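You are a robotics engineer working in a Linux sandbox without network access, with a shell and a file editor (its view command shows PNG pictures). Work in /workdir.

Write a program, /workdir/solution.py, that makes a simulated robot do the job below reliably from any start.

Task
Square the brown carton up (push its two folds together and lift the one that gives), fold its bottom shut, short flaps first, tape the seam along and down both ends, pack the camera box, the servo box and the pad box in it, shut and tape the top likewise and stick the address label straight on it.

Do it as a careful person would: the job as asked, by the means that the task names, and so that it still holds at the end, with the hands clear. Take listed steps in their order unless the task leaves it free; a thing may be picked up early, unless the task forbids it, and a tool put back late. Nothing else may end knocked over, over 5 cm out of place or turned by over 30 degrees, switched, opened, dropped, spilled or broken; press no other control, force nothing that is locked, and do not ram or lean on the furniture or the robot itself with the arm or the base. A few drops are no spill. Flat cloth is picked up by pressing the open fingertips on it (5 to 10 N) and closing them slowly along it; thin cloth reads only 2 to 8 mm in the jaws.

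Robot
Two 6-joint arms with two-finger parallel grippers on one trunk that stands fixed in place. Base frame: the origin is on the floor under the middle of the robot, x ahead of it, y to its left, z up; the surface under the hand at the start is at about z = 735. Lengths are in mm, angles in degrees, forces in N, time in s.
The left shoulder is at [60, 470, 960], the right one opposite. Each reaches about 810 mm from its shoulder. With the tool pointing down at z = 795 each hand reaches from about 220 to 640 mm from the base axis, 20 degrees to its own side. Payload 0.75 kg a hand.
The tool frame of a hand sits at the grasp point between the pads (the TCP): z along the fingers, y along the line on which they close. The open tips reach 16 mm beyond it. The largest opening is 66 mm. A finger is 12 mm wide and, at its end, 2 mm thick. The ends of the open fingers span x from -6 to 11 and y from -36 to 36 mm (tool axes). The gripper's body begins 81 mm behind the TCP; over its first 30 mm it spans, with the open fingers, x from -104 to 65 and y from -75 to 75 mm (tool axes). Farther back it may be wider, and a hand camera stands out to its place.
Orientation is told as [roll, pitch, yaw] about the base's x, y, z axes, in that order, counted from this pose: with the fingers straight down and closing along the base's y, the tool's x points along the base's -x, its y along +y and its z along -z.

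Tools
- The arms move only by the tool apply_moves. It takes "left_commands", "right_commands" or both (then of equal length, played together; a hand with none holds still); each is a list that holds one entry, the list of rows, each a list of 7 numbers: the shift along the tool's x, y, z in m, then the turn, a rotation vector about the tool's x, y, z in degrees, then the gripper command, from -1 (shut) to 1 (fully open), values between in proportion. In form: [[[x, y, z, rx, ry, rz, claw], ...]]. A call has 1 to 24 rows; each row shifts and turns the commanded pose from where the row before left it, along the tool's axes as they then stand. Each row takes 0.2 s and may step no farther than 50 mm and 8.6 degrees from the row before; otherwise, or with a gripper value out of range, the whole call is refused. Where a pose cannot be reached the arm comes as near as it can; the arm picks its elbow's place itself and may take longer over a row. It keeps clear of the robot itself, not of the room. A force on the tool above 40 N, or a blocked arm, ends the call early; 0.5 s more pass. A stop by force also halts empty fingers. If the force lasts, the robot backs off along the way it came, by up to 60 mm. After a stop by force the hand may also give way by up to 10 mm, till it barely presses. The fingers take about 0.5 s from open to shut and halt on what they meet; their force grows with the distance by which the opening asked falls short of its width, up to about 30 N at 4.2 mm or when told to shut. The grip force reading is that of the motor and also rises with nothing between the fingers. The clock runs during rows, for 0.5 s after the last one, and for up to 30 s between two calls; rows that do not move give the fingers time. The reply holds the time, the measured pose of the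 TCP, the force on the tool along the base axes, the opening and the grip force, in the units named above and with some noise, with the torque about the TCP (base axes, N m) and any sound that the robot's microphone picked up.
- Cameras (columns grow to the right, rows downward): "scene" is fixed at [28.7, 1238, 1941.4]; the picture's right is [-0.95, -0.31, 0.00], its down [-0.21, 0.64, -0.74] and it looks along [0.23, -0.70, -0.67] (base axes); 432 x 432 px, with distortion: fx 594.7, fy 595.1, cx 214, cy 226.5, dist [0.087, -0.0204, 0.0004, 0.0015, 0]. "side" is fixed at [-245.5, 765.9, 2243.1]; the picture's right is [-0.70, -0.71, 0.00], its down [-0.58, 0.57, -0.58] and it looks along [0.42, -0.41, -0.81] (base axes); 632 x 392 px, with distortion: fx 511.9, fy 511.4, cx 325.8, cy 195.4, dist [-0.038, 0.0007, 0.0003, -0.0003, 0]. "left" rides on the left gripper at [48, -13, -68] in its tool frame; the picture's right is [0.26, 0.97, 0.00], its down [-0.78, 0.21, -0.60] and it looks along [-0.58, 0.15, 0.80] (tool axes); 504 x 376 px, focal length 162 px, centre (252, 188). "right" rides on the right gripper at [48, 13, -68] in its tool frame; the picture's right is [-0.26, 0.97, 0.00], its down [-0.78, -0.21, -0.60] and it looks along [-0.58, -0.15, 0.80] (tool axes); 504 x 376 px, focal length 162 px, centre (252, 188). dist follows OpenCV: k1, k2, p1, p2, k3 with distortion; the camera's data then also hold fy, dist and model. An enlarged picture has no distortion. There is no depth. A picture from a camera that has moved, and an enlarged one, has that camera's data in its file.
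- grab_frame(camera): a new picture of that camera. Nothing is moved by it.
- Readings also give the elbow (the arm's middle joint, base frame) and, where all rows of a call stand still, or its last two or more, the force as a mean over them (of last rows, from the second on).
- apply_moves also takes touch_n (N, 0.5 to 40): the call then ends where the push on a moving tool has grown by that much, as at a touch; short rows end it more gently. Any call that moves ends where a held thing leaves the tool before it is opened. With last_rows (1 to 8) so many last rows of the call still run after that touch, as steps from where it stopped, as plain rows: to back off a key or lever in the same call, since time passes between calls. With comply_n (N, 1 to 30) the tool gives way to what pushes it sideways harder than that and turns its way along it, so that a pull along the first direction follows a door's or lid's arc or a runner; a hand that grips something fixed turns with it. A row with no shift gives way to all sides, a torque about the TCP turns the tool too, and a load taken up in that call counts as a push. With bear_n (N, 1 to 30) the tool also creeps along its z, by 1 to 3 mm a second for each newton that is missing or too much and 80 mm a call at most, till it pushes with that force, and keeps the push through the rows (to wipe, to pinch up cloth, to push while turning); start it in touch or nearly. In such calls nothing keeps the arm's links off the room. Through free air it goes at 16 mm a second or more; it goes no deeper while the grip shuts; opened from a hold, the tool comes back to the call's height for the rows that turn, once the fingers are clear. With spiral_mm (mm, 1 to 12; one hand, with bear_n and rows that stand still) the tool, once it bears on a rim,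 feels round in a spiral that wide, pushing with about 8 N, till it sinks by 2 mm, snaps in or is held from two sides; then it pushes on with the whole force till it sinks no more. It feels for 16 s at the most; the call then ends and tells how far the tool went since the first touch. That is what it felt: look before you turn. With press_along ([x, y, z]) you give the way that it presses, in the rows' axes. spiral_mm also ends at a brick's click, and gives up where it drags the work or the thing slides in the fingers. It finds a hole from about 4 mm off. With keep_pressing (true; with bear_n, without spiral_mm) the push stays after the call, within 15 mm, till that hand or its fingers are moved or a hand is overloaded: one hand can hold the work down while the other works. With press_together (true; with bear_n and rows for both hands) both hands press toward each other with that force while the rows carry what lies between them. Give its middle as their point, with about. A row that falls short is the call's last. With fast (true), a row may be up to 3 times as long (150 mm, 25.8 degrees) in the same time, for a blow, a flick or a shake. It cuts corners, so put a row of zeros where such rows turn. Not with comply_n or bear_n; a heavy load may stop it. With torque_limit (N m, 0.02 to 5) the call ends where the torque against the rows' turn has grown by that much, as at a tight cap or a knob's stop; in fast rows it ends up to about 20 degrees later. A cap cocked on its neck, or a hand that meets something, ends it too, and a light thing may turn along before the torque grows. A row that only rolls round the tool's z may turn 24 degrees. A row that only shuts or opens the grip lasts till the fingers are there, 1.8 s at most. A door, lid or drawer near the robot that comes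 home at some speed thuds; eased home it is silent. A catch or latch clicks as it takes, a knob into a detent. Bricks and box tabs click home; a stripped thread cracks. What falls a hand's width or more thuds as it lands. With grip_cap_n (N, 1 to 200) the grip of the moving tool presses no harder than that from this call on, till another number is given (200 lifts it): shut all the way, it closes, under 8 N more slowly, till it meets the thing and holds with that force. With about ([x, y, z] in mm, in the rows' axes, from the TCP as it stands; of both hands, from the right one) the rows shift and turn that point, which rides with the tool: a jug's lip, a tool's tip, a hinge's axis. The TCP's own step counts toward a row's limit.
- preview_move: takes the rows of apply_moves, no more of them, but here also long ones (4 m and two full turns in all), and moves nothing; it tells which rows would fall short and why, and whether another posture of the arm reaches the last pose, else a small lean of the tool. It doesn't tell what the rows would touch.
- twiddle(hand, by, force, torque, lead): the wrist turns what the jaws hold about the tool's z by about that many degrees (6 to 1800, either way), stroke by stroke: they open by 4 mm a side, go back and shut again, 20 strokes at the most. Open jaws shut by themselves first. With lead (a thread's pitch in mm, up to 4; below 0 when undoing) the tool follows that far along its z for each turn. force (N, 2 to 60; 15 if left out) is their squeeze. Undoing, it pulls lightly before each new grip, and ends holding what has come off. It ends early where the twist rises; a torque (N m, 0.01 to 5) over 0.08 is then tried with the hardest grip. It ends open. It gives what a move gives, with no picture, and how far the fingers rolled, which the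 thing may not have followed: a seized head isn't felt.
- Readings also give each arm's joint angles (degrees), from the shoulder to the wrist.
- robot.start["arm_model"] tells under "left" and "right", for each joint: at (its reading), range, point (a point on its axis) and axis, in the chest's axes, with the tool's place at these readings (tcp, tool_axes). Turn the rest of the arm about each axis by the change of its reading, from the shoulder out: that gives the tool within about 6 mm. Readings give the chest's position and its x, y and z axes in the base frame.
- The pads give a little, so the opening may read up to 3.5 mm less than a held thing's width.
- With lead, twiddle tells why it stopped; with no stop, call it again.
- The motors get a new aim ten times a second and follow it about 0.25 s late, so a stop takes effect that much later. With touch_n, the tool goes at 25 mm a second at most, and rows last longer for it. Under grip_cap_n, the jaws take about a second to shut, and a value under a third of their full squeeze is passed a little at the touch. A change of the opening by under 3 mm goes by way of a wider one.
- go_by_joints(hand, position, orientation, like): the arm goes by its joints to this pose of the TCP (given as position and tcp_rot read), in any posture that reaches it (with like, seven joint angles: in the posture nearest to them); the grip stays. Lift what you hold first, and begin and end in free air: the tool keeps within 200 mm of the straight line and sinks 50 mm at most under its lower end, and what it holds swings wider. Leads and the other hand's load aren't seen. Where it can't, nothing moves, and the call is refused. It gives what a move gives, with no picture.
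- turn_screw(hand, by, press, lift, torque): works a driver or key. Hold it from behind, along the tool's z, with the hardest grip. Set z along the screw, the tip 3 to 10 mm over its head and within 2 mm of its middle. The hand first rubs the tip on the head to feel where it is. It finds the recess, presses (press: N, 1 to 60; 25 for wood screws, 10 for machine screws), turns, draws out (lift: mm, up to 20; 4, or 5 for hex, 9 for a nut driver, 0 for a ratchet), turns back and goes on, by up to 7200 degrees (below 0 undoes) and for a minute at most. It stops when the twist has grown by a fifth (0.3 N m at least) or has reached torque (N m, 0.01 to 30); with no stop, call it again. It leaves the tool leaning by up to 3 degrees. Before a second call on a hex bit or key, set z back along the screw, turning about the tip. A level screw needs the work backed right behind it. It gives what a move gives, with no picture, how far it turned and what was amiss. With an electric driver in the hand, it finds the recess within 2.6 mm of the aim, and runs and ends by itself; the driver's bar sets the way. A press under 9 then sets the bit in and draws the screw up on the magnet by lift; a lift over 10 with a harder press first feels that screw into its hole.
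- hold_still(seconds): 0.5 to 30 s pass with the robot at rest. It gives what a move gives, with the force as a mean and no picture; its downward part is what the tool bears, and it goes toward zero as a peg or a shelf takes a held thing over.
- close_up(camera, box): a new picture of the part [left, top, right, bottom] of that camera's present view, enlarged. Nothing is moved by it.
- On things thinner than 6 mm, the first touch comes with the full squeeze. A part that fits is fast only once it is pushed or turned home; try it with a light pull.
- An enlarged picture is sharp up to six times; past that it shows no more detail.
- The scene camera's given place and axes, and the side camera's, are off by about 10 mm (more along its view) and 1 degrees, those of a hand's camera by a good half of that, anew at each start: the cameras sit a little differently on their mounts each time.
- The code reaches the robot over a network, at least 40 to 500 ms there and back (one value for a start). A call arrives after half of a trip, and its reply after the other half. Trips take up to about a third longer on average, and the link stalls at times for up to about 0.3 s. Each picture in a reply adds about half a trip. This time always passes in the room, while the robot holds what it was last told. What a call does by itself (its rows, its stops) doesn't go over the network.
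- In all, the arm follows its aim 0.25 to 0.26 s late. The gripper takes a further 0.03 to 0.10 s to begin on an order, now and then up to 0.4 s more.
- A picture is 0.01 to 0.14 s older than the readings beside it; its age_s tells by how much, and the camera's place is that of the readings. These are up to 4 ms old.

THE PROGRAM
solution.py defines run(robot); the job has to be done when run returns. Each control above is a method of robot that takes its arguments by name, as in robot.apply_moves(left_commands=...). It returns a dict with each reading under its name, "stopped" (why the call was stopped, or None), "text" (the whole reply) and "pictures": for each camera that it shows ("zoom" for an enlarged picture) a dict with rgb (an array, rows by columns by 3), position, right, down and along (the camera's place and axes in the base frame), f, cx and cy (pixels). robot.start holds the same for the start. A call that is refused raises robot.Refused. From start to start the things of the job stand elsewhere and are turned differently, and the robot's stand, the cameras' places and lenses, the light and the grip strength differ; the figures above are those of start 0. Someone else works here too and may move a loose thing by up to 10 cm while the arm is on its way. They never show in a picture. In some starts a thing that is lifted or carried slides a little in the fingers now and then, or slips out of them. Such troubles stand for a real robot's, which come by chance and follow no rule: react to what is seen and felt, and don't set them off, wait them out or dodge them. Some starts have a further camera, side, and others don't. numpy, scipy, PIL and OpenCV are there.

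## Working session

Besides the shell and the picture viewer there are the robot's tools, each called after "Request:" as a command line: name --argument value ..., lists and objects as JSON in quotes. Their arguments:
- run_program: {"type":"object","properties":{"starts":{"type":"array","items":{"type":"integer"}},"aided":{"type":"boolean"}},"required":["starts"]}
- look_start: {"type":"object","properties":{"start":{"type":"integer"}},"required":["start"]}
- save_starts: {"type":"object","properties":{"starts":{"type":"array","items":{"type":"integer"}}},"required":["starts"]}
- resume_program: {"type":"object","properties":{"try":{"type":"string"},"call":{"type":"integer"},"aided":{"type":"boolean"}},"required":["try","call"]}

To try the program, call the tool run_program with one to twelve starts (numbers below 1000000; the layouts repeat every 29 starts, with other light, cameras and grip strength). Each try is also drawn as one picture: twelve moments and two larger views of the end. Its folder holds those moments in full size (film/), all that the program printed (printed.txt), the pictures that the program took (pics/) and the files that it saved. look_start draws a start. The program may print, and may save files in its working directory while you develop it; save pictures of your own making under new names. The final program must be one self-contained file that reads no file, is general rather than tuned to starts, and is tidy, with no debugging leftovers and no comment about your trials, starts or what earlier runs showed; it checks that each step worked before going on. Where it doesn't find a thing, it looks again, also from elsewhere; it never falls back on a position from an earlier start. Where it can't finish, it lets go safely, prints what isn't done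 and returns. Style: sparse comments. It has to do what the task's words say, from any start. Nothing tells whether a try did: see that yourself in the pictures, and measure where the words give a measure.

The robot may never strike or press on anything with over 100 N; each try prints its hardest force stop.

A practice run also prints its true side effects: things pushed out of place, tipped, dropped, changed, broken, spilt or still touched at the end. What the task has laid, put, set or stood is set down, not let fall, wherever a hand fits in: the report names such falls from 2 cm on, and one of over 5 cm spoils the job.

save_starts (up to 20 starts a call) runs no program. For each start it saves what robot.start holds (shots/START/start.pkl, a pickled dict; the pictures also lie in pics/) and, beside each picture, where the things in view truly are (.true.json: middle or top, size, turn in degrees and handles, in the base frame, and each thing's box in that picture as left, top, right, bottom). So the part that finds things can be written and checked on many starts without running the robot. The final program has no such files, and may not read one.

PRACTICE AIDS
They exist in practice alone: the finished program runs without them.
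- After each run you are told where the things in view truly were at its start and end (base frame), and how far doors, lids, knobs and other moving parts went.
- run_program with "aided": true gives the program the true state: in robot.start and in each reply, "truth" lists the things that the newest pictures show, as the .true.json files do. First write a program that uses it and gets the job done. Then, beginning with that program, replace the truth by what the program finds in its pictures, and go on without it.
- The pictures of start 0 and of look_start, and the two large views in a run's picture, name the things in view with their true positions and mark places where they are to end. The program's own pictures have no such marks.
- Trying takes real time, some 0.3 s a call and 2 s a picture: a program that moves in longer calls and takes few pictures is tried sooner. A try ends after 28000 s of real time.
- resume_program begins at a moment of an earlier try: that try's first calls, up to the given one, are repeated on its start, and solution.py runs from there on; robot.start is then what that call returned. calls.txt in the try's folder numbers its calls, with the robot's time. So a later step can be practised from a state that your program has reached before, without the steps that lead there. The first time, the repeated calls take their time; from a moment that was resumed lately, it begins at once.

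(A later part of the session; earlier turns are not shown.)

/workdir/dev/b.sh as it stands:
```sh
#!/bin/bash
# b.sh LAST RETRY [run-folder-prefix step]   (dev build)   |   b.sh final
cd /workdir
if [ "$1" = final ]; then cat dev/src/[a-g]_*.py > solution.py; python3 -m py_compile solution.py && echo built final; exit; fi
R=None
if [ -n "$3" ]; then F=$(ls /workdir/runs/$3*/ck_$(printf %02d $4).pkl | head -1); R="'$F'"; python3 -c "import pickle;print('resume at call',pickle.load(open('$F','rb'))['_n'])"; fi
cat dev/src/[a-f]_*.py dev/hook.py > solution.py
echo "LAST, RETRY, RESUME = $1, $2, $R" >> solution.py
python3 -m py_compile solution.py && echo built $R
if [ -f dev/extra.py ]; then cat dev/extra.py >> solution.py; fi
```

```bash
cd /workdir && dev/b.sh 20 1 && cat dev/src/c_motion.py dev/src/d_poses.py
```

```text
built None
# ---------------------------------------------------------------- motion

GIVE = vec(.35, .28, .12, .8, .3, 4)  # degrees per N m
DETOURS = (12, 0), (25, 0), (12, 25), (25, 25), (25, 50), (40, 50)


def claw(opening):
    return float(np.clip(opening / 33 - 1, -1, 1))


def between(q0, q1, step):
    count = int(np.abs(q1 - q0).max() / step) + 1
    return [q0 + t * (q1 - q0) for t in np.arange(1, count + 1) / count]


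class Arm:
    """Turns true joint angles into commands that allow for the joints' offsets, sag and friction."""

    def __init__(self, hand, rig):
        self.hand, self.rig = hand, rig
        self.jaw, self.weight, self.contact = 66, 0, TIP
        self.way = np.zeros(6)

    def restart(self, q, command):
        self.q, self.command, self.trim, self.push = q, command, np.zeros(6), ZERO

    @property
    def goal(self):
        return forward(self.hand, self.q)._replace(jaw=self.jaw, push=self.push)

    def solve(self, pose, near):
        q = inverse(pose, near)
        if headroom(q) < 0 or norm(forward(self.hand, q).p - pose.p) > 2:
            raise Trouble(f'the {self.hand} hand cannot reach {pose.p.round()}')
        return q

    def corrected(self):
        p, R, axes, pivots = chain(self.hand, self.q)
        own, load = levers(self.hand, self.q), torques(axes, pivots, p + 60 * R[:, 0], -self.weight * EZ)
        sag = own * vec(0, 1.05, .5, 5, 3, 0) + vec(.04, .2, .1, 0, -.08, .1) + GIVE * load
        friction = vec(.22, .4 + .75 * abs(own[1]) + .13 * abs(load[1]), .5, .22, .32, .3)
        lead = GIVE * torques(axes, pivots, p + R @ self.contact, self.push)
        q = self.q - self.rig[self.hand][6:] - sag + friction * self.way + self.trim + lead
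        return np.clip(q, LOWEST + .3, HIGHEST - .3)

    def row(self, q, jaw, push):
        self.way = np.clip(self.way + (q - self.q) / .15, -1, 1)
        self.trim *= np.exp(-np.abs(q - self.q) / 10)
        self.q, self.jaw, self.push = q, jaw, push
        was, to = self.command, forward(self.hand, self.corrected())
        shift, swing = was.R.T @ (to.p - was.p), turn_between(was.R, to.R)
        shift, swing = shift / max(1, norm(shift) / 49.5), swing / max(1, norm(swing) / 8.55)
        self.command = Pose(self.hand, was.p + was.R @ shift, was.R @ turn(swing))
        return [*(shift / 1000).tolist(), *swing.tolist(), claw(jaw)]


class Body:
    """The robot's arms and cameras."""

    def __init__(self, robot):
        self.robot, self.reply, self.heard = robot, robot.start, []
        pictures = robot.start['pictures']
        self.rig = Rig(dict.fromkeys([*SIDE, *pictures]))
        self.fixed = [View(self.rig, camera, pictures[camera]) for camera in pictures if camera not in SIDE]
        self.arms = {hand: Arm(hand, self.rig) for hand in SIDE}
        self.restart()

    def call(self, control, **arguments):
        try:
            reply = getattr(self.robot, control)(**arguments)
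        except self.robot.Refused as refusal:
            raise Refusal(str(refusal))
        self.reply = {**self.reply, **reply}
        for sounds in re.findall(r'heard: (.*)', reply['text']):
            self.heard += re.findall(r'\w+', sounds)
        return reply

    def reading(self, hand):
        R = Rotation.from_euler('xyz', self.reply[hand + '_tcp_rot'], degrees=True).as_matrix() @ DOWN
        return Pose(hand, vec(*self.reply[hand + '_position']), R)

    def read_joints(self, hand):
        return inverse(self.reading(hand), np.delete(vec(*self.reply[hand + '_joint angles']), 2))

    def joints(self, hand):
        return self.read_joints(hand) + self.rig[hand][6:]

    def pose(self, hand):
        return forward(hand, self.joints(hand))

    def opening(self, hand):
        return self.reply[hand + '_opening']

    def restart(self):
        for hand, arm in self.arms.items():
            arm.restart(self.joints(hand), self.reading(hand))

    def check(self, hands):
        if self.reply['stopped']:
            self.restart()
            raise Trouble(self.reply['stopped'])
        for hand in hands:
            if norm(self.pose(hand).p - self.arms[hand].goal.p) > 35:
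                raise Trouble(f'the {hand} hand is held back')

    def send(self, tracks):
        for i in range(0, max(map(len, tracks.values())), 24):
            self.call('apply_moves', **{hand + '_commands': [[self.arms[hand].row(*step) for step in track[i:i + 24]]]
                                        for hand, track in tracks.items()})
            self.check(tracks)

    def go(self, *legs, speed=150):
        """Moves in straight lines; a leg is one pose, or a list of one for each hand."""
        legs = [[leg] if isinstance(leg, Pose) else leg for leg in legs]
        now = {pose.hand: self.arms[pose.hand].goal for leg in legs for pose in leg}
        joints, tracks = {hand: self.arms[hand].q for hand in now}, {hand: [] for hand in now}
        for leg in legs:
            to = {**now, **{pose.hand: pose.opened(now[pose.hand].jaw) if pose.jaw is None else pose for pose in leg}}
            swing = {hand: turn_between(now[hand].R, to[hand].R) for hand in now}
            count = 1 + int(max(max(norm(to[hand].p - was.p) / (.2 * speed), norm(swing[hand]) / min(7, speed / 12),
                                    norm(to[hand].push - was.push) / 4) for hand, was in now.items()))
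            for t in np.arange(1, count + 1) / count:
                poses = [Pose(hand, was.p + t * (to[hand].p - was.p), was.R @ turn(t * swing[hand])) for hand, was in now.items()]
                solved = {pose.hand: self.arms[pose.hand].solve(pose, joints[pose.hand]) for pose in poses}
                rows = 1 + int(max(np.abs(solved[hand] - joints[hand]).max() for hand in now) / 10)
                for (hand, was), k in product(now.items(), np.arange(1, rows + 1) / rows):
                    push = was.push + t * (to[hand].push - was.push)
                    tracks[hand].append((joints[hand] + k * (solved[hand] - joints[hand]), to[hand].jaw, push))
                joints = solved
            now = to
        self.send(tracks)

    def swing(self, hand, *stops):
        """Moves by the joints through postures, smoothly enough for a load."""
        track = [self.arms[hand].q]
        for q in stops:
            poses = [forward(hand, track[-1] + t * (q - track[-1])) for t in np.linspace(0, 1, 9)]
            rows = 8 * max(max(norm(a.p - b.p) / 40, norm(turn_between(a.R, b.R)) / 7.5) for a, b in zip(poses, poses[1:]))
            track += between(track[-1], q, min(10, np.abs(q - track[-1]).max() / (rows + 1) + .01))
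        self.send({hand: [(q, self.arms[hand].jaw, ZERO) for q in track[1:]]})

    def jump(self, hand, q):
        arm = self.arms[hand]
        was = dict(vars(arm))
        arm.way = np.sign(q - self.joints(hand))
        arm.restart(q, None)
        like = arm.corrected()
        arm.command = forward(hand, like)
        angles = Rotation.from_matrix(arm.command.R @ DOWN).as_euler('xyz', degrees=True)
        try:
            self.call('go_by_joints', hand=hand, position=arm.command.p.tolist(), orientation=angles.tolist(),
                      like=np.insert(like, 2, 0).tolist())
        except Refusal:
            vars(arm).update(was)
            return False
        self.check([hand])
        return True

    def travel(self, hand, goal, gap):
        """Moves the empty hand to a posture, by a detour where the direct way passes too near to things."""
        arm, other = self.arms[hand], self.arms[OTHER[hand]].goal
        start, other_hand = arm.q, placed(GRIPPER, other.R, other.p)

        def room(joints):
            points = np.vstack([hand_points(forward(hand, q).opened(arm.jaw)) for q in joints])
            return min(gap(points).min(), distance(other_hand, points).min() - 15, points[:, 2].min() - TABLE)

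        routes = [[goal]] + [[q - vec(out, lift, 0, 0, 0, 0) for q in (start, goal)] + [goal] for lift, out in DETOURS]
        wanted, rated = min(30, .8 * room([start, goal]) - 2), []
        for route in routes:
            rated.append((room([q for a, b in zip([start] + route, route) for q in between(a, b, 4)]), route))
            if rated[-1][0] >= wanted:
                break
        for stop in max(rated, key=lambda r: r[0])[1]:
            there = np.abs(stop - arm.q).max() < .5
            for stride in 100, 360, 40:
                there = there or all(self.jump(hand, q) for q in between(arm.q, stop, stride))
            if not there:
                self.swing(hand, stop)

    def trim(self, *hands):
        """Lets the next moves make up for what the free hands now lack of their goals."""
        for hand in hands:
            self.arms[hand].trim += .9 * (self.arms[hand].q - self.joints(hand))

    def jaws(self, hand, opening):
        arm = self.arms[hand]
        self.send({hand: [(arm.q, opening, arm.push)] * 4})
        return self.opening(hand)

    def wait(self, seconds):
        self.call('hold_still', seconds=seconds)

    def view(self, hand):
        picture = self.call('grab_frame', camera=hand)['pictures'][hand]
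        return View(self.rig, hand, picture, self.read_joints(hand))

    def look(self, point, radius, hands=SIDE):
        """Views from the hands, and of the place from each fixed camera that has it in its picture."""
        views = [self.view(hand) for hand in hands]
        for wide in self.fixed:
            wide.place(np.zeros(6))
            pixel, depth = wide.project(point)
            low, high = (np.clip(pixel + k * radius * wide.focal / depth, 0, wide.size) for k in (-1, 1))
            if (high - low).min() > 30:
                zoom = self.call('close_up', camera=wide.camera, box=[int(v) for v in (*low, *high)])
                views.append(View(self.rig, wide.camera, zoom['pictures']['zoom']))
        return views


# ---------------------------------------------------------------- the bench

class Kind(NamedTuple):
    """A loose thing: its shape for each way it may lie, its bulk, its origin's height and the hand on its side."""
    shapes: list
    bulk: list
    z: float
    look: Look
    yaws: range
    hand: str


def box_kind(name, length, width, height):
    flat = [upright(block(length, width, height, 5), 0, 0, 0)]
    on_edge = [upright(block(length, height, width, 5), 0, 0, (width - height) / 2)]
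    return Kind([flat, on_edge], flat, TABLE + height / 2, BOX_LOOKS[name], range(0, 180, 12), LEFT)


FLAT = placed(lying_carton((0, 0, 0, 2)), np.eye(3), -TABLE * EZ)
KINDS = {'carton': Kind([FLAT], [upright(block(377, 253, 12, 25), 75, 0, 6)], TABLE, FLAT_LOOK, range(-176, 0, 8), LEFT),
         'tape gun': Kind([GUN_RED], GUN_BODY, GUN_HEIGHT, GUN_LOOK, range(-180, 180, 10), RIGHT),
         'label': Kind([LABEL], FEEDER, LABEL_HEIGHT, LABEL_LOOK, range(-90, 90, 10), RIGHT),
         **{name: box_kind(name, *size) for name, size in BOXES.items()}}


def put(parts, frame):
    return placed(parts, frame.R, frame.at())


class Bench:
    """The room that things take up. Till it is mapped, the table counts as full."""

    def __init__(self):
        self.field, self.edge = None, None
        self.bulk = {'robot': STAND,
                     'unknown': [upright(block(800, 1500, 90, 100), 600, 0, 780),
                                 upright(block(400, 1500, 300, 100), 790, 0, 880)]}

    def map(self, views):
        """Where no view shows the table and no known thing lies, something stands that rises away from its foot."""
        del self.bulk['unknown']
        table = GRID + TABLE * EZ
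        votes = sum(blue(view.colours(table)) * (1 if view.camera in SIDE else 2) for view in views)
        profile = np.median(votes[:, np.abs(GRID[0, :, 1]) < 450], axis=1)
        self.edge = GRID[(profile > .35 * profile.max()).argmax(), 0, 0]
        taken = (votes < 2) & (self.gap(table + 15 * EZ) > 25) & (GRID[..., 0] > self.edge + 20)
        taken = ndimage.binary_opening(taken, iterations=2, border_value=1)
        height = taken * np.minimum(25 + 2 * CELL * ndimage.distance_transform_edt(taken), 280)
        self.field = ndimage.distance_transform_edt(height[::2, ::2, None] <= np.arange(0, 400, 2 * CELL), 2 * CELL)

    def gap(self, points, *ignored):
        gaps = distance([part for name, parts in self.bulk.items() if name not in ignored for part in parts], points)
        if self.field is None:
            return gaps
        cells = np.moveaxis(points - GRID[0, 0] - TABLE * EZ, -1, 0) / (2 * CELL)
        return np.minimum(gaps, ndimage.map_coordinates(self.field, cells, order=1, mode='nearest') - CELL)


# ---------------------------------------------------------------- poses

def resting(hand):
    return Pose(hand, vec(330, 320 * SIDE[hand], 1040), aim(vec(.05, -.76 * SIDE[hand], -.65), -EX))


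def lookout(hand, x=340, y=340):
    return Pose(hand, vec(x, y * SIDE[hand], 1020), aim(leaning(EX, 15), -EX))


def inspecting(rim):
    """The right hand where it sees the carton's top and far end."""
    p = rim.at(215, -150, 130)
    return Pose(RIGHT, p, aim(rim.at(80, 0, -40) - p, -EX))


def calibration_postures(hand, target, gap):
    """Postures of wide variety that look at the target, each followed by the one nearest to it."""
    random, found = np.random.default_rng(0), []
    while len(found) < 12:
        p = vec(random.uniform(280, 520), target[1] + SIDE[hand] * random.uniform(-120, 380), random.uniform(880, 1030))
        z = unit(target - p + vec(*random.normal(0, 50, 2), 0))
        pose = Pose(hand, p, aim(z, level(random.uniform(0, 360))))
        q = postures(pose)[int(random.random() < .3)]
        if z[2] < -.35 and min(headroom(q), abs(q[4]) - 4, q[2] - 20) > 10 and gap(hand_points(pose)).min() > 25:
            found.append(q)
    ordered = [postures(lookout(hand))[0]]
    while found:
        ordered.append(found.pop(int(np.argmin([norm(q - ordered[-1]) for q in found]))))
    return ordered[1:]


def pressing(hand, point, force=0, jaw=0):
    """Fingertips on a level surface, the hand leaning toward its shoulder."""
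    away = level(heading(point - shoulder(hand)))
    R = within_reach(fingertip(hand, point, aim(leaning(away, 10), -away)), limit=575).R
    return fingertip(hand, point, R, EZ, jaw, force)


def dragging(flat, up, force=0):
    return [pressing(hand, flat.at(along, 0, top + up), force) for hand, along, top in ((LEFT, -60, 9), (RIGHT, 190, 12.5))]


def stopping(flat, hand, angle, inward=0, climb=30):
    """The fingertip that keeps the carton from sliding; it climbs as the wall next to it rises."""
    share = np.clip((angle - 40) / 45, 0, 1)
    R = aim(leaning(flat.e, 25 + 18 * share), -flat.w * SIDE[hand])
    along, up = climb * share * level(angle)[:2]
    return fingertip(hand, flat.at(inward - LONG / 2 + along, 0, .5 + up), R, EZ)


def lifting(flat, hand, angle, off=0):
    """The fingertip under the wall that ends in the fold that gives."""
    radial, normal = flat.e * cos(angle) + EZ * sin(angle), flat.e * sin(angle) - EZ * cos(angle)
    R = aim(leaning(-flat.e, 30 + 35 * np.clip((angle - 45) / 90, 0, 1)), flat.e)
    return fingertip(hand, flat.at(LONG / 2 + 5, 0, CARD) + 140 * radial + (CARD + off) * normal, R, normal)


def straddling(flat, hand, slant, angle, force=0, off=0):
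    """The fingertips on either side of the tube's upper corner, pressing down along its wall."""
    radial, outward = (flat.e * cos(a) + EZ * sin(a) for a in (angle, angle / 2))
    off += (CARD - 12 * cos(angle / 2)) / sin(angle / 2)
    point = flat.at(LONG / 2, 0, CARD) + SHORT * radial + off * outward
    back = flat.w * SIDE[hand]
    return fingertip(hand, point, aim(-outward - slant * back, back), jaw=24)._replace(push=-force * radial)


def shearing(flat, hand, angle, up, force=0):
    """The fingertips on the wall that lies on top, where they do not tip the tube."""
    point = flat.at(SHORT * cos(angle) + 55, 0, 2 * CARD + SHORT * sin(angle) + up)
    return fingertip(hand, point, aim(leaning(flat.e, 30), -flat.w * SIDE[hand]), EZ, 0, force)


def clamping(middle, roll, gap, force=0):
    """Both open hands against the short walls, rolled about the carton's length."""
    poses = []
    for hand in SIDE:
        inward = middle.e * SIDE[hand]
        R = turn(roll * middle.e) @ aim(leaning(inward, 63), EZ * SIDE[hand])
        poses.append(fingertip(hand, middle.at() - (LONG / 2 + CARD + gap) * inward, R, -inward, 66, force))
    return poses


def tucking(rim, hand, inside, up, lean=12):
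    """The fingertips at the short flap on the hand's side, so far inside of its hinge and above it."""
    inward = rim.e * SIDE[hand]
    point = rim.at(0, -8 * (rim.z == RIM_UPRIGHT), up - CARD) - (END - inside) * inward
    return within_reach(fingertip(hand, point, aim(leaning(inward, lean), -rim.w)), rim.e, 590)


def on_long_flap(rim, hand, R, angle, radius, face):
    """A fingertip on the outer (1) or inner (-1) face of the long flap on the hand's side."""
    inward = -rim.w * SIDE[hand]
    radial, normal = inward * sin(angle) + EZ * cos(angle), face * (EZ * sin(angle) - inward * cos(angle))
    return fingertip(hand, rim.at() - FLANK * inward + radius * radial + 2 * normal, R, normal)


def folding(rim, angle, radius=55):
    return [on_long_flap(rim, LEFT, aim(leaning(level(rim.yaw - 40), 50), -EZ), angle, radius, 1),
            on_long_flap(rim, RIGHT, aim(leaning(level(rim.yaw + 70), 30), EZ), angle, radius, 1)]


def spreading(rim, angle, radius=52):
    axes = {hand: aim(leaning(-rim.w * SIDE[hand], 10), level(rim.yaw + x)) for hand, x in ((LEFT, -90), (RIGHT, 105))}
    return [within_reach(on_long_flap(rim, hand, R, angle, radius, -1)) for hand, R in axes.items()]


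def pinching(rim, angle, off, jaw):
    """The left hand at the free edge of the long flap on its side."""
    flap = turn(angle * rim.e)
    return Pose(LEFT, rim.at(-60, FLANK) + (56.5 + off) * flap @ EZ, flap @ aim(leaning(rim.e, 50), -EZ), jaw)


def flipping(middle, roll, tilt, gap, force=0):
    """The left fingertips as a pivot on one long wall, the open right hand turning the other."""
    w, reach = middle.w, SHORT / 2 + CARD + gap
    pivot = aim(leaning(level(middle.yaw - 65), 54), -middle.e)
    crank = turn((roll + 20) * w) @ aim(leaning(w, 90 - tilt), EZ)
    return [fingertip(LEFT, middle.at(0, reach), pivot, w, 0, force),
            fingertip(RIGHT, middle.at(0, -reach), crank, -w, 66, force)]


def on_top(rim, along, across, up):
    return rim.at(along, across, CARD / 2 + up)


def holding(rim, up, force=0):
    """The open left hand on both long flaps."""
    return fingertip(LEFT, on_top(rim, -45, 0, up), aim(leaning(level(rim.yaw - 10), 27), -EZ), EZ, 66, force)


def steadying(rim, up, force=0):
    """The left fingertips on the top, beside the tape."""
    return dabbing(rim, 28, 48, up, force)


class Grip(NamedTuple):
    """A held thing's axes and origin in the tool's frame."""
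    R: np.ndarray
    p: np.ndarray

    def pose(self, hand, R, origin, jaw=None):
        """The hand's pose that gives the thing these axes and this origin."""
        tool = R @ self.R.T
        return Pose(hand, origin - tool @ self.p, tool, jaw)

    def slid(self, x, z, pitch, twist=0):
        R = turn(vec(0, pitch, twist))
        return Grip(R @ self.R, R @ self.p + vec(x, 0, z))


GUN_GRIPPED = Grip(GUN_IN_HAND, -GUN_IN_HAND @ GUN_GRIP)
GUN_WEIGHT = 4.2
# The roller's stations: along the carton, above its top, and the gun's lean.
FAR_END, NEAR_END = (145, -50, -30), (-125, -50, 56)
CUTTING = (-145, -50, 48), (-160, -50, 38), (-175, -50, 30), (-190, -50, 24), (-205, -50, 20), (-220, -35, 15), (-230, -10, 10)
WRIST_OVER = vec(25, -5, 105, -25, 10, -20)


def sag(grip):
    """How far the gun's nose has tilted down in the fingers."""
    return heading(grip.R[::2, 0])


def laying_down(rest, grip, share, up=0):
    """The upright hand, with the gun's nose on the table and a share of its sag about the fingertips still left."""
    back = turn(sag(grip) * EY)
    true = Grip(back @ grip.R, back @ (grip.p - TIP) + TIP)
    nose, down = true.p + true.R @ GUN_NOSE - TIP, true.pose(RIGHT, rest.R, rest.at(up=up))
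    return down.moved(down.R @ (nose - turn(-share * max(sag(grip), 0) * EY) @ nose))


def rolling(rim, grip, along, up, lean, push=ZERO, twist=0):
    """The gun upright with its roller's axis at a place over the seam; twist makes up for the pads' give."""
    ahead = rim.e * sin(lean) - EZ * cos(lean)
    R = np.c_[ahead, np.cross(ahead, rim.w), -rim.w]
    pose = grip.pose(RIGHT, R, on_top(rim, along, 0, up) - R @ GUN_ROLLER)
    return pose._replace(R=turn(-twist * rim.w) @ pose.R, push=push)


def carried_points(pose, grip, parts):
    return edge_points(placed(placed(parts, *grip), pose.R, pose.p))


# A box's inner face along the carton, its middle across it, and the hand's lean away from the nearer wall.
SEATS = {'camera box': (5, 10, 0), 'servo box': (-7.5, -36.5, 10), 'pad box': (-9, 41.5, -10)}
FLOOR = TABLE + 2 * CARD


def box_grips(name):
    lean, height = turn(SEATS[name][2] * EY), BOXES[name][2]
    tools = [lean @ DOWN @ turn(roll * EZ) for roll in (0, 180)]
    return [Grip(tool.T, -tool.T @ vec(0, 0, height / 2 + 1)) for tool in tools]


def packing(rim, name, grip, width):
    """From over the carton's side down to the box's seat."""
    face, across, _ = SEATS[name]
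    along, seat = face + np.sign(face) * width / 2, FLOOR + BOXES[name][2] / 2 + .5 - rim.z
    places = (-15, 120, 105), (-10, 0, 95), (.4 * along, .6 * across, seat + 62), (along, across, seat + 46), (along, across, seat)
    return [within_reach(grip.pose(LEFT, turn((rim.yaw + 90) * EZ), rim.at(*place)), limit=594) for place in places]


def peering(rim):
    return within_reach(Pose(LEFT, rim.at(-10, 0, 115), turn((rim.yaw + 90) * EZ) @ DOWN, 66))


LABEL_SEAT = 0, -32
# The fingertips' way from the label's seat: along, up, lean and opening.
LAYING = ((-22, 130), (-22, 80), (-25, 55), (-34, 37, 55), (-37, 24, 52), (-38, 18, 50), (-38, 17, 50, 10),
          (-60, 18, 50), (-72, 24, 50), (-72, 80, 50))


def label_seat(rim):
    return rim.shifted(*LABEL_SEAT)._replace(z=rim.z + CARD / 2)


def label_pinch(label, roll, along, up, lean=58, jaw=None):
    """The right hand at the near edge of a label, its jaws above and below it."""
    R = aim(leaning(label.e, lean) * cos(40) + label.w * sin(40), label.w) @ turn(roll * EZ)
    return fingertip(RIGHT, label.at(along, 0, up), R, jaw=jaw)


def peeling(label, roll):
    """To the label's edge and away with it; near the robot's stand, the hand comes in more steeply."""
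    lean = max((58, 46, 36, 28), key=lambda a: min(4, distance(STAND, hand_points(label_pinch(label, roll, -62, 0, a))).min()))
    places = (-75, 70, lean, 24), (-62, 0, lean), (-40, 0, lean), (-60, 12, lean), (-80, 60, lean), (-80, 130)
    return [label_pinch(label, roll, *at) for at in places]


def dabbing(rim, along, across, up, force=0):
    point = on_top(rim, along, across, up)
    R = within_reach(fingertip(LEFT, point, aim(leaning(level(rim.yaw - 60), 34), -EZ)), limit=580).R
    return fingertip(LEFT, point, R, EZ, 0, force)
```

```bash
cd /workdir && cat dev/src/e_plan.py && sed -n 1,400p dev/src/f_job.py
```

```text
# ---------------------------------------------------------------- planning

def lack(value, wanted):
    return np.maximum(wanted - value, 0)


def overreach(poses, limit=588):
    return max(lack(limit, norm(wrist_reach(pose))) for pose in poses)


DRIFT = 9  # how far sliding and folding push the carton to the left


def gripping(gun, up=0):
    return GUN_GRIPPED.pose(RIGHT, gun.R, gun.at(up=up), 40)


def overload(*poses):
    """By how many N m the right shoulder, holding the gun, passes what it lifts with ease."""
    loads = []
    for pose in poses:
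        q = postures(pose)[0]
        p, R, axes, pivots = chain(RIGHT, q)
        loads.append(6.3 * levers(RIGHT, q)[1] + torques(axes, pivots, p + 60 * R[:, 0], -GUN_WEIGHT * EZ)[1])
    return lack(10.15, max(loads))


def gun_rests(bench, gun, shifts, turns):
    """Places for the gun near a given one, their costs, and the points that gun and hand take up at each."""
    rests, costs, points = [], [], []
    for far, way, yaw in [(0, 0, 0), *product(shifts, range(-150, -29, 30), turns)]:
        rest = Frame(*(gun.at() + far * level(way))[:2], gun.yaw + yaw, gun.z)
        rests.append(rest)
        points.append(np.vstack([hand_points(gripping(rest)), edge_points(put(GUN_BODY, rest))]))
        crowding = lack(bench.gap(points[-1], 'carton', 'tape gun', *BOXES).min(), 8) + lack(rest.x, bench.edge + 40)
        costs.append((far > 0) * (4 + .1 * far + .1 * abs(yaw) + 3 * crowding))
    return rests, np.array(costs), np.array(points)


def plan_station(bench, gun):
    """Where the carton is to stand for taping and packing, and where the gun is to rest beside it."""
    rests, costs, points = gun_rests(bench, gun, (20, 36, 60, 85), (0, -10, 10))
    costs += [50 * overload(gripping(rest)) for rest in rests]
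    envelope, plans = [upright(block(LONG + 2 * CARD, SHORT + 2 * CARD, 220, 100), 0, 0, -70)], []
    for x, y, slant in product(range(385, 446, 10), range(-70, 21, 10), (-4, -1, 2)):
        high = Frame(x, y, heading(vec(x, y, 0) - shoulder(RIGHT)) - 90 + slant, RIM_BOTTOM_UP)
        low = high._replace(z=RIM_UPRIGHT)
        near_end, far_end = rolling(low, GUN_GRIPPED, *NEAR_END), rolling(low, GUN_GRIPPED, *FAR_END)
        swept = np.vstack([carried_points(far_end, GUN_GRIPPED, GUN_BODY), hand_points(far_end)])
        beside = costs + 2 * lack(distance(put(envelope, high), points).min(1), 15)
        cost = (50 * overload(near_end, far_end) + .25 * overreach([Pose(LEFT, low.at(31, 10, -60), DOWN)], 594)
                + 2 * lack(x, bench.edge + 72) + lack(bench.gap(swept, 'carton', 'tape gun', *BOXES).min(), 15)
                + .01 * abs(x - 400) + .1 * abs(slant))
        plans.append((cost + beside.min(), high.shifted(0, -DRIFT), rests[beside.argmin()]))
    return min(plans)[1:]


def plan_return(bench, home):
    """Where the gun can be left beside the finished carton, as near as may be to where it lay at first."""
    rests, costs, points = gun_rests(bench, home, (18, 28, 38), (0, -10, 10, 20))
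    return rests[np.argmin(costs + 3 * lack(distance(bench.bulk['carton'], points).min(1), 15))]


def squaring_poses(flat):
    middle = flat._replace(z=TABLE + CARD + SHORT / 2)
    return ([stopping(flat, LEFT, 25, -15), stopping(flat, LEFT, 92, -5, 5), lifting(flat, RIGHT, 3).moved(32 * flat.e)]
            + [lifting(flat, RIGHT, angle) for angle in (3, 90)] + [straddling(flat, RIGHT, 0, 92)] + clamping(middle, 36, 0))


def flat_sweep(flat, goal):
    """The room for sliding the flat carton to a goal and for the wall that leans out as it is squared."""
    leaning_wall = put([upright(block(50, 253, 20, 25), -135, 0, 40)], goal)
    return [part for t in (0, .33, .67, 1) for part in put(KINDS['carton'].bulk, flat.toward(goal, t))] + leaning_wall


def plan_flat(bench, flat):
    """Where the flat carton can be squared; its present place, if that will do."""
    boxes, plans = [part for name in BOXES for part in bench.bulk[name]], []
    for goal in [flat] + [Frame(*place) for place in product(range(370, 471, 20), range(30, 241, 15), (-90, -80))]:
        poses = squaring_poses(goal)
        outline = edge_points(flat_sweep(flat, goal)[1:])
        hands = np.vstack([hand_points(pose) for pose in poses])
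        cost = (overreach(poses, 585) + lack(goal.x, bench.edge + 95) + 2 * lack(10, abs(goal.yaw + 84))
                + lack(bench.gap(outline, 'carton', 'robot', *BOXES).min(), 12)
                + lack(bench.gap(hands, 'carton', *BOXES).min(), 12)
                + .15 * lack(distance(boxes, np.vstack([outline, hands])).min(), 15)
                + 3 * (goal != flat) + .02 * norm(goal.at() - flat.at()))
        plans.append((cost, goal))
    return min(plans)[1]


def plan_box(bench, name, place, station, keep_out):
    """The nearest place for a box that is out of the way, in easy reach and can be slid to."""
    solid = bench.bulk[name][0][0]
    radius, outline = norm(solid.half[:2]), edge_points(put([upright(solid, 0, 0, 0)], place))[::4] - place.at()
    shifts = np.array([ZERO] + [far * level(way) for far, way in product(range(25, 201, 15), range(0, 360, 12))])
    goals = place.at() + shifts
    reach = norm((goals - shoulder(LEFT))[:, :2], axis=1)
    room = [bench.gap((place.at() + t * shifts)[:, None] + outline, name).min(1) for t in (0, .25, .5, .75, 1)]
    cost = (lack(580, reach) + lack(reach, 250) + lack(goals[:, 0], bench.edge + radius)
            + lack(norm((goals - station.at())[:, :2], axis=1), 235)
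            + 3 * lack(np.min(room[1:], 0), min(8, room[0][0])))
    if keep_out:
        cost += lack(distance(keep_out, goals[:, None] + outline).min(1), 12)
    cost[1:] += 4 + .04 * norm(shifts[1:], axis=1) + .4 * lack(room[-1][1:], 30) + .3 * lack(555, reach[1:])
    return Frame(*goals[cost.argmin()][:2], place.yaw, place.z)


# ---------------------------------------------------------------- the job

MIDDLE = vec(480, 0, TABLE)
OPEN, TUCKED, SPRUNG, SHUT = (0, 0, 0, 0), (0, 86, 0, 86), (50, 88, 50, 88), (90, 90, 90, 90)
SPREAD = -48, 0, -48, 0
SLIPS = (0, 0), (0, -12), (0, 12), (5, -25), (10, -38), (18, -50)


class Workplace(Body):
    """Finds things and gets about between them."""

    def __init__(self, robot):
        super().__init__(robot)
        self.bench, self.places, self.held = Bench(), {}, {}
        self.carton, self.shear, self.flaps = None, 2, OPEN
        self.carton_views = []

    def approach(self, *path):
        """Brings a hand to the first pose of a path, in the posture that suits all of it."""
        hand, jaw = path[0].hand, 66 if path[0].jaw is None else path[0].jaw
        if hand in self.held:
            raise Trouble(f'the {hand} hand is not free')
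        if jaw < self.arms[hand].jaw:
            self.jaws(hand, jaw)
        self.travel(hand, easiest_posture(path)[1], self.bench.gap)
        if jaw > self.arms[hand].jaw:
            self.jaws(hand, jaw)

    def approach_both(self, *legs):
        for path in zip(*legs):
            self.approach(*path)

    def rest(self, *hands):
        for hand in hands or SIDE:
            self.approach(resting(hand))

    def note(self, name, place):
        self.places[name] = place
        self.bench.bulk[name] = put(KINDS[name].bulk, place)
        return place

    def spot(self, name, views, guess=None):
        """A thing's place, near the guess or else anywhere; None if the views do not show it."""
        kind = KINDS[name]

        def shape(x, parts=kind.shapes[0]):
            return put(parts, Frame(*x, kind.z))

        if guess is None:
            allowed = self.bench.gap(GRID + (kind.z + 5) * EZ, name, 'unknown') > 5
            guess = search(views, shape, kind.look, kind.yaws, vec(*MIDDLE[:2], kind.z), allowed)
            allowed &= norm(GRID[..., :2] - guess[:2], axis=-1) < 60
            guess = search(views, shape, kind.look, kind.yaws, vec(*guess[:2], kind.z), allowed)
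        for parts in kind.shapes:
            x, support = fit(views, lambda x: shape(x, parts), kind.look, guess[:3], (15, 15, 10))
            within = np.vstack([.6 * solid.points @ axes.T + middle for solid, axes, middle in shape(x, parts)])
            if any(kind.look.colour(view.colours(within)).mean() > .15 for view in compress(views, support > .5)):
                return Frame(*x, kind.z)

    def find(self, name, views=None):
        """Looks where the thing was last seen, then all over the table, then from other places."""
        hand, known = KINDS[name].hand, self.places.get(name)
        place = known and self.spot(name, self.look(known.at(), 320 if name == 'carton' else 190, [hand]), known)
        place = place or self.spot(name, views or self.look(MIDDLE, 750, [hand]))
        for x, y in (340, 340), (300, 500), (440, 200), (300, 150), (480, 440):
            if not place:
                self.approach(lookout(hand, x, y))
                place = self.spot(name, self.look(MIDDLE, 750, [hand]))
        if not place:
            raise Trouble(f'the {name} is nowhere to be seen')
        return self.note(name, place)

    def come_near(self, name, path_to):
        """Hovers at a thing till it is seen to be still there; path_to gives the hand's poses for a place."""
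        for _ in range(4):
            place = self.places[name]
            path = path_to(place)
            self.approach(*path)
            if self.find(name).near(place, 10, 8) and norm(self.arms[path[0].hand].goal.p - path[0].p) < 5:
                return self.places[name]
        raise Trouble(f'the {name} does not stay put')

    def fit_carton(self, shape, guesses, spread, height):
        """The best fit from the guesses at the carton's state, of which the first is the likeliest."""
        place, near = self.carton[:3], self.carton._replace(z=height).at()
        for strayed in False, True:
            if strayed:
                self.approach_both([lookout(hand, 300, 440) for hand in SIDE])
            views = self.look(near, 300)
            if strayed:
                yaws, around = self.carton.yaw + np.arange(-60, 61, 10), norm(GRID - near * (1, 1, 0), axis=-1) < 160
                place = search(views[2:] or views, lambda x: shape(vec(*x, *guesses[0])), CARTON_LOOK, yaws, near, around)
            fits = [fit(views, shape, CARTON_LOOK, (*place, *guess), spread, (28, 16, 8, 4, 2.5)) for guess in guesses]
            scores = [support.sum() - .005 * np.abs(x[3:] - guess).sum() for (x, support), guess in zip(fits, guesses)]
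            x, support = fits[np.argmax([scores[0] + .1, *scores[1:]])]
            if np.sort(support)[-2:].mean() > .35:
                self.bench.bulk['carton'], self.carton_views = shape(x), views
                return x
        raise Trouble('the carton is not as it should be')

    def locate_lying(self, *shears):
        x = self.fit_carton(lying_carton, [[shear] for shear in shears], (20, 20, 8, 15), TABLE + 70)
        self.carton, self.shear = Frame(*x[:3]), x[3]
        return self.carton

    def locate(self, *states):
        """The standing carton's rim; states are the flap angles that it may have."""
        rim = self.carton.z
        x = self.fit_carton(lambda x: standing_carton(x, rim), [(90, *flaps) for flaps in states or [self.flaps]],
                            (15, 15, 6, 1.5, 8, 8, 8, 8), rim - 40)
        self.carton, self.flaps = Frame(*x[:3], rim), x[4:]
        return self.carton

    def review(self):
        """Sees how the carton lies or stands after a mishap."""
        if self.carton.z > TABLE:
            self.locate(self.flaps, OPEN, TUCKED, SPRUNG, SHUT, SPREAD)
            return
        self.locate_lying(self.shear, 2, 45, 90, 135)
        if sin(self.shear) < .4:
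            self.find('carton')

    def come_to_carton(self, *paths):
        """Brings each hand to the beginning of its path, and sees that the carton is still where it was."""
        was = self.carton
        parts = placed(self.bench.bulk['carton'], was.R.T, -was.R.T @ was.at())
        for path in paths:
            self.approach(*path)
        x, support = fit(self.look(was._replace(z=TABLE + 90).at(), 300), lambda x: put(parts, Frame(*x, was.z)),
                         CARTON_LOOK, was[:3], (15, 15, 6), (28, 16, 8, 4))
        if support.max() < .3 or not was.near(Frame(*x), 10, 4):
            self.rest()
            self.review()
            if not self.carton.near(was, 6, 3):
                raise Trouble('the carton has been moved')
            for path in paths:
                self.approach(*path)

    def in_hand(self, hand, parts, look):
        """The grip on the held thing, which may have slid and tilted in the fingers."""
        (name, grip), view, tool = self.held[hand], self.view(hand), self.pose(hand)
        if self.opening(hand) < 12:
            raise Trouble(f'the {name} has slipped out of the fingers')
        fits = [fit([view], lambda x: placed(placed(parts, *grip.slid(*x)), tool.R, tool.p), look,
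                    (along, 0, pitch, 0), (6, 3, 6, 3), (12, 8, 4, 2, 1)) for along, pitch in SLIPS]
        x, support = max(fits, key=lambda f: f[1][0] - .003 * abs(f[0][2]))
        if support[0] > .35 and np.abs(x[:3]).max() > 1.2:
            self.held[hand] = name, grip.slid(*x[:3])
        return self.held[hand][1]


class Job(Workplace):
    def __init__(self, robot):
        super().__init__(robot)
        self.station = self.gun_home = self.gun_rest = None
        self.overfold = 134

    def attempt(self, step, *arguments):
        for tries_left in (2, 1, 0):
            try:
                return step(*arguments)
            except Trouble:
                self.let_go()
                if not tries_left:
                    raise
            if self.carton:
                with suppress(Trouble):
                    self.review()

    def let_go(self):
        """Backs both hands off, sets down what they hold and parks them."""
        for hand, action in product(SIDE, (self.back_off, self.set_down, self.set_down, self.rest)):
            with suppress(Trouble):
                action(hand)

    def back_off(self, hand):
        if hand not in self.held:
            now = self.arms[hand].goal
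            self.go(within_reach(now.moved(45 * EZ - 25 * now.R[:, 2])), speed=80)

    def set_down(self, hand):
        name, _ = self.held.get(hand, (None, None))
        if name == 'label':
            self.lay_label()
        elif name == 'tape gun' and self.opening(hand) > 12:
            self.put_gun()
        elif name in BOXES and self.opening(hand) > 12:
            self.put_box_back()
        self.forget_load(hand)

    def forget_load(self, hand):
        self.held.pop(hand, None)
        self.arms[hand].weight, self.arms[hand].contact = 0, TIP

    # Getting ready

    def calibrate(self):
        """Fits the errors of arms and cameras to many views of the flat carton."""
        kind = KINDS['carton']

        def shape(x):
            return put(FLAT, Frame(*x))

        for hand in SIDE:
            self.approach(lookout(hand))
        guess = search(self.look(MIDDLE, 750), shape, kind.look, kind.yaws, MIDDLE, GRID[..., 0] < 700)
        target = Frame(*guess).at(SHORT / 2)
        before, views = self.look(target, 300), []
        for hand in SIDE:
            for q in calibration_postures(hand, target, self.bench.gap):
                self.travel(hand, q, self.bench.gap)
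                views.append(self.view(hand))
            self.approach(lookout(hand))
        views = before + views + self.look(target, 300)
        self.rig.values[:] = 0
        x, support = fit(views, shape, kind.look, guess, (30, 30, 8), (55, 40, 25, 12, 6, 3, 2), self.rig)
        if np.median(support) < .4 or np.abs(support[:len(before)] - support[-len(before):]).max() > .3:
            self.rig.values[:] = 0
            raise Trouble('the views of the carton disagree')
        self.note('carton', Frame(*x))
        return views

    def survey(self):
        self.bench, self.places = Bench(), {}
        views = self.calibrate()
        overview = self.look(MIDDLE, 750)
        for name in 'tape gun', 'label', *BOXES:
            self.find(name, overview)
        self.bench.map(views + overview)
        self.gun_home = self.places['tape gun']
        self.station, self.gun_rest = plan_station(self.bench, self.gun_home)

    def nudge_gun(self):
        if self.places['tape gun'].near(self.gun_rest, 10, 6):
            return
        self.grip_gun()
        self.go(self.arms[RIGHT].goal.moved(20 * EZ), gripping(self.gun_rest, 20).opened(0), speed=50)
        self.put_gun()
        self.approach(lookout(RIGHT))

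    def slide_box(self, name, keep_out=()):
        """Draws a box out of the way and into reach, with the fingertips on its top."""
        top = BOXES[name][2] / 2

        def press(place, up, force=0):
            return pressing(LEFT, place.at(up=top + up) - 7 * way, force, 26)

        for _ in range(5):
            place = self.places[name]
            goal = plan_box(self.bench, name, place, self.station, keep_out)
            if goal.near(place, 1, 1):
                return
            way = unit(goal.at() - place.at())
            self.approach(press(place, 60), press(place, 0), press(goal, 0))
            if self.find(name).near(place, 8, 10):
                self.go(press(place, 8))
                self.go(press(place, 1), press(place, -1, 4), speed=30)
                self.go(press(goal, -1, 4), speed=60)
                self.go(press(goal, 3), press(goal, 70), speed=80)
                self.note(name, goal)
                self.jaws(LEFT, 66)
                self.find(name)

    def make_room(self):
        """Moves the boxes and the flat carton to where the work needs them."""
        for _ in range(4):
            flat = self.places['carton']
            goal = plan_flat(self.bench, flat)
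            hands = [part for pose in squaring_poses(goal) for part in placed(GRIPPER + FINGERS, pose.R, pose.p)]
            for name in sorted(BOXES, key=lambda name: -self.places[name].y):
                self.slide_box(name, flat_sweep(flat, goal) + hands)
            if flat.near(goal, 10, 4):
                break
            self.approach_both(dragging(flat, 70), dragging(flat, 0), dragging(goal, 0))
            if self.find('carton').near(flat, 10, 4):
                self.go(dragging(flat, 12))
                self.go(dragging(flat, 2), dragging(flat, -1, 6), speed=30)
                self.go(*[dragging(flat.toward(goal, t), -1, 6) for t in (.25, .5, .75, 1)], speed=60)
                self.go(dragging(goal, 3), dragging(goal, 80), speed=80)
                self.note('carton', goal)
            self.rest()
            self.find('carton')
        self.carton = self.places['carton']

    # Making the carton up

    def pry(self, hand):
        """Pushes the folds together and, if the one on this hand's side gives, lifts it."""
        self.make_room()
        flat, stop = self.carton if hand == RIGHT else self.carton.shifted(SHORT, 0, 180), OTHER[hand]
        apart = [stopping(flat, stop, 0, -18), lifting(flat, hand, 2.5).moved(30 * flat.e)]
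        above = [pose.moved(55 * EZ) for pose in apart]
        squeeze = [[stopping(flat, stop, 0, 7), lifting(flat, hand, angle)] for angle in (2.5, 2.5, 7, 11, 15, 20, 25)]
        rise = [[stopping(flat, stop, angle), lifting(flat, hand, angle)] for angle in range(30, 96, 5)]
        self.approach_both(above, apart, rise[-1])
        if not self.find('carton').near(self.carton, 5, 2):
            return
        self.go([pose.moved(10 * EZ) for pose in apart], speed=60)
        self.trim(*SIDE)
        self.go(apart, *squeeze, speed=28)
        x, support = fit(self.look(flat.at(75, 0, 30), 300), lying_carton, CARTON_LOOK, (*flat[:3], 22), (4, 4, 2, 15))
        if x[3] < 12 or support.max() < .4:
            self.go(*squeeze[:1:-1], apart, above, speed=60)
            self.rest()
            self.find('carton')
            return
        self.go(*rise, speed=80)
        self.carton = flat._replace(yaw=self.carton.yaw)
        self.wait(4)
        self.go(*rise[:3:-1], [stopping(flat, stop, 50, -20), lifting(flat, hand, 35)], speed=80)
        self.go([above[0], lifting(flat, hand, 35).moved(50 * flat.e)])
        self.rest()
        self.locate_lying(90 + 45 * SIDE[hand], 90 + 65 * SIDE[hand], 90 + 88 * SIDE[hand])

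    def bend_past_square(self):
        """Bends the open tube so far that it springs back to square."""
        hand = RIGHT if self.shear < 90 else LEFT
        flat, stop, start = self.carton.shifted(0, 0, 180 * (hand == LEFT)), OTHER[hand], 90 - abs(self.shear - 90)
        slant = easiest((0, -.2, .2, .7), lambda slant: [[straddling(flat, hand, slant, a)] for a in (start - 8, 70, 92)])
        apart = [stopping(flat, stop, start, -22, 5), straddling(flat, hand, slant, start, off=45)]
        rise = [[stopping(flat, stop, angle, -5, 5), straddling(flat, hand, slant, angle, min(12, 1.7 * i))]
                for i, angle in enumerate(np.linspace(start, 92, 10))]
        over = [shearing(flat, stop, angle, 0, force) for angle, force in np.linspace((92, 12), (self.overfold, 5), 9)]
        away = rise[-1][0].moved(25 * EZ - 60 * flat.e)
        self.come_to_carton([apart[0].moved(50 * EZ), apart[0], rise[-1][0], away, over[0], over[-1]],
                            [apart[1].moved(20 * EZ), apart[1], rise[-1][1]])
        self.go([apart[0].moved(8 * EZ), apart[1]], speed=80)
        self.trim(stop)
        self.go(apart, *rise, speed=60)
        self.go(away, away.moved(150 * EZ), shearing(flat, stop, 92, 30), shearing(flat, stop, 92, 10))
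        self.go(shearing(flat, stop, 92, 1), over[0], speed=30)
        self.go(straddling(flat, hand, slant, 92))
        self.jaws(hand, 66)
        self.go(straddling(flat, hand, slant, 92, off=70).opened(66), speed=80)
        self.go(*over, speed=60)
        self.wait(8)
        self.go(*[shearing(flat, stop, angle, up) for angle, up in np.linspace((self.overfold, 0), (100, 12), 7)], speed=50)
        self.go(shearing(flat, stop, 100, 70))
        self.rest()
        self.locate_lying(90, 70, 110, self.shear)
        self.overfold = np.clip(self.overfold + (self.shear - 90) * SIDE[hand], 120, 150)

    def square(self):
        for hand in RIGHT, RIGHT, RIGHT, LEFT, RIGHT, LEFT, RIGHT, LEFT:
            if abs(self.shear - 90) < 5:
                return
            if sin(self.shear) < .4:
                self.pry(hand)
            else:
                self.bend_past_square()
        raise Trouble('the carton does not stay square')

    def check_squeeze(self):
        """Hands that have lost the carton between them come closer than they are meant to."""
        spans = [norm(left.p - right.p) for left, right in (map(self.pose, SIDE), (arm.goal for arm in self.arms.values()))]
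        if spans[0] < spans[1] - 5:
            raise Trouble('the carton is not firm between the hands')

    def tip_over(self):
        middle = self.carton.shifted(SHORT / 2 * cos(self.shear))._replace(z=TABLE + CARD + SHORT / 2)
        goal = Frame(max(self.station.x, self.bench.edge + 90), self.station.y + 30, -90, RIM_BOTTOM_UP)
        high, down = goal._replace(z=TABLE + 172), goal._replace(z=goal.z - 51)

        def clamp(frame, roll, up=0):
            return clamping(frame._replace(z=frame.z + up), roll, -3, 10)

        carry = [clamp(middle, 36, 65)] + [clamp(high, roll) for roll in (26, 6, -14, -34, -54)]
        self.come_to_carton(*zip(clamping(middle._replace(z=middle.z + 50), 36, 50), clamping(middle, 36, 25), *carry))
        self.go(clamping(middle, 36, 25), clamping(middle, 36, 8))
        self.trim(*SIDE)
        self.go(clamping(middle, 36, 0), clamp(middle, 36), clamp(middle, 36, 15), speed=30)
        self.check_squeeze()
        self.go(*carry, speed=100)
        self.carton, self.flaps = goal, OPEN
        self.go(clamp(down, -54), speed=50)
        self.go(clamping(down, -54, 0), clamping(down, -54, 15), speed=40)
        self.go(clamping(down._replace(z=down.z + 80), -30, 100))
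        self.rest()

    def stand_up(self):
        """Tips the tube over so that its bottom flaps point up."""
        if self.carton.z == TABLE:
            self.locate_lying(90, 65, 115)
            self.square()
            self.tip_over()
        self.locate()

    def fold_short_flaps(self):
        """Bends each in while the other hand backs the carton, then both well past level, so that they stay down."""
        if self.carton.z == RIM_UPRIGHT:
            self.go_to_station(20, 7)
        rim, before = self.carton, self.flaps

        def both(*at):
            return [tucking(rim, hand, *at) for hand in SIDE]

        deep = [both(*at) for at in ((33, 0), (24, -22), (18, -34), (12, -42))]
        self.come_to_carton(*zip(both(-42, 95, 22), both(-25, -8, 22), both(10, 50, 22), *deep))
        for hand in RIGHT, LEFT:
            backing = [tucking(rim, OTHER[hand], *at, 22) for at in ((-30, 60), (-25, -8), (-6, -8))]
```

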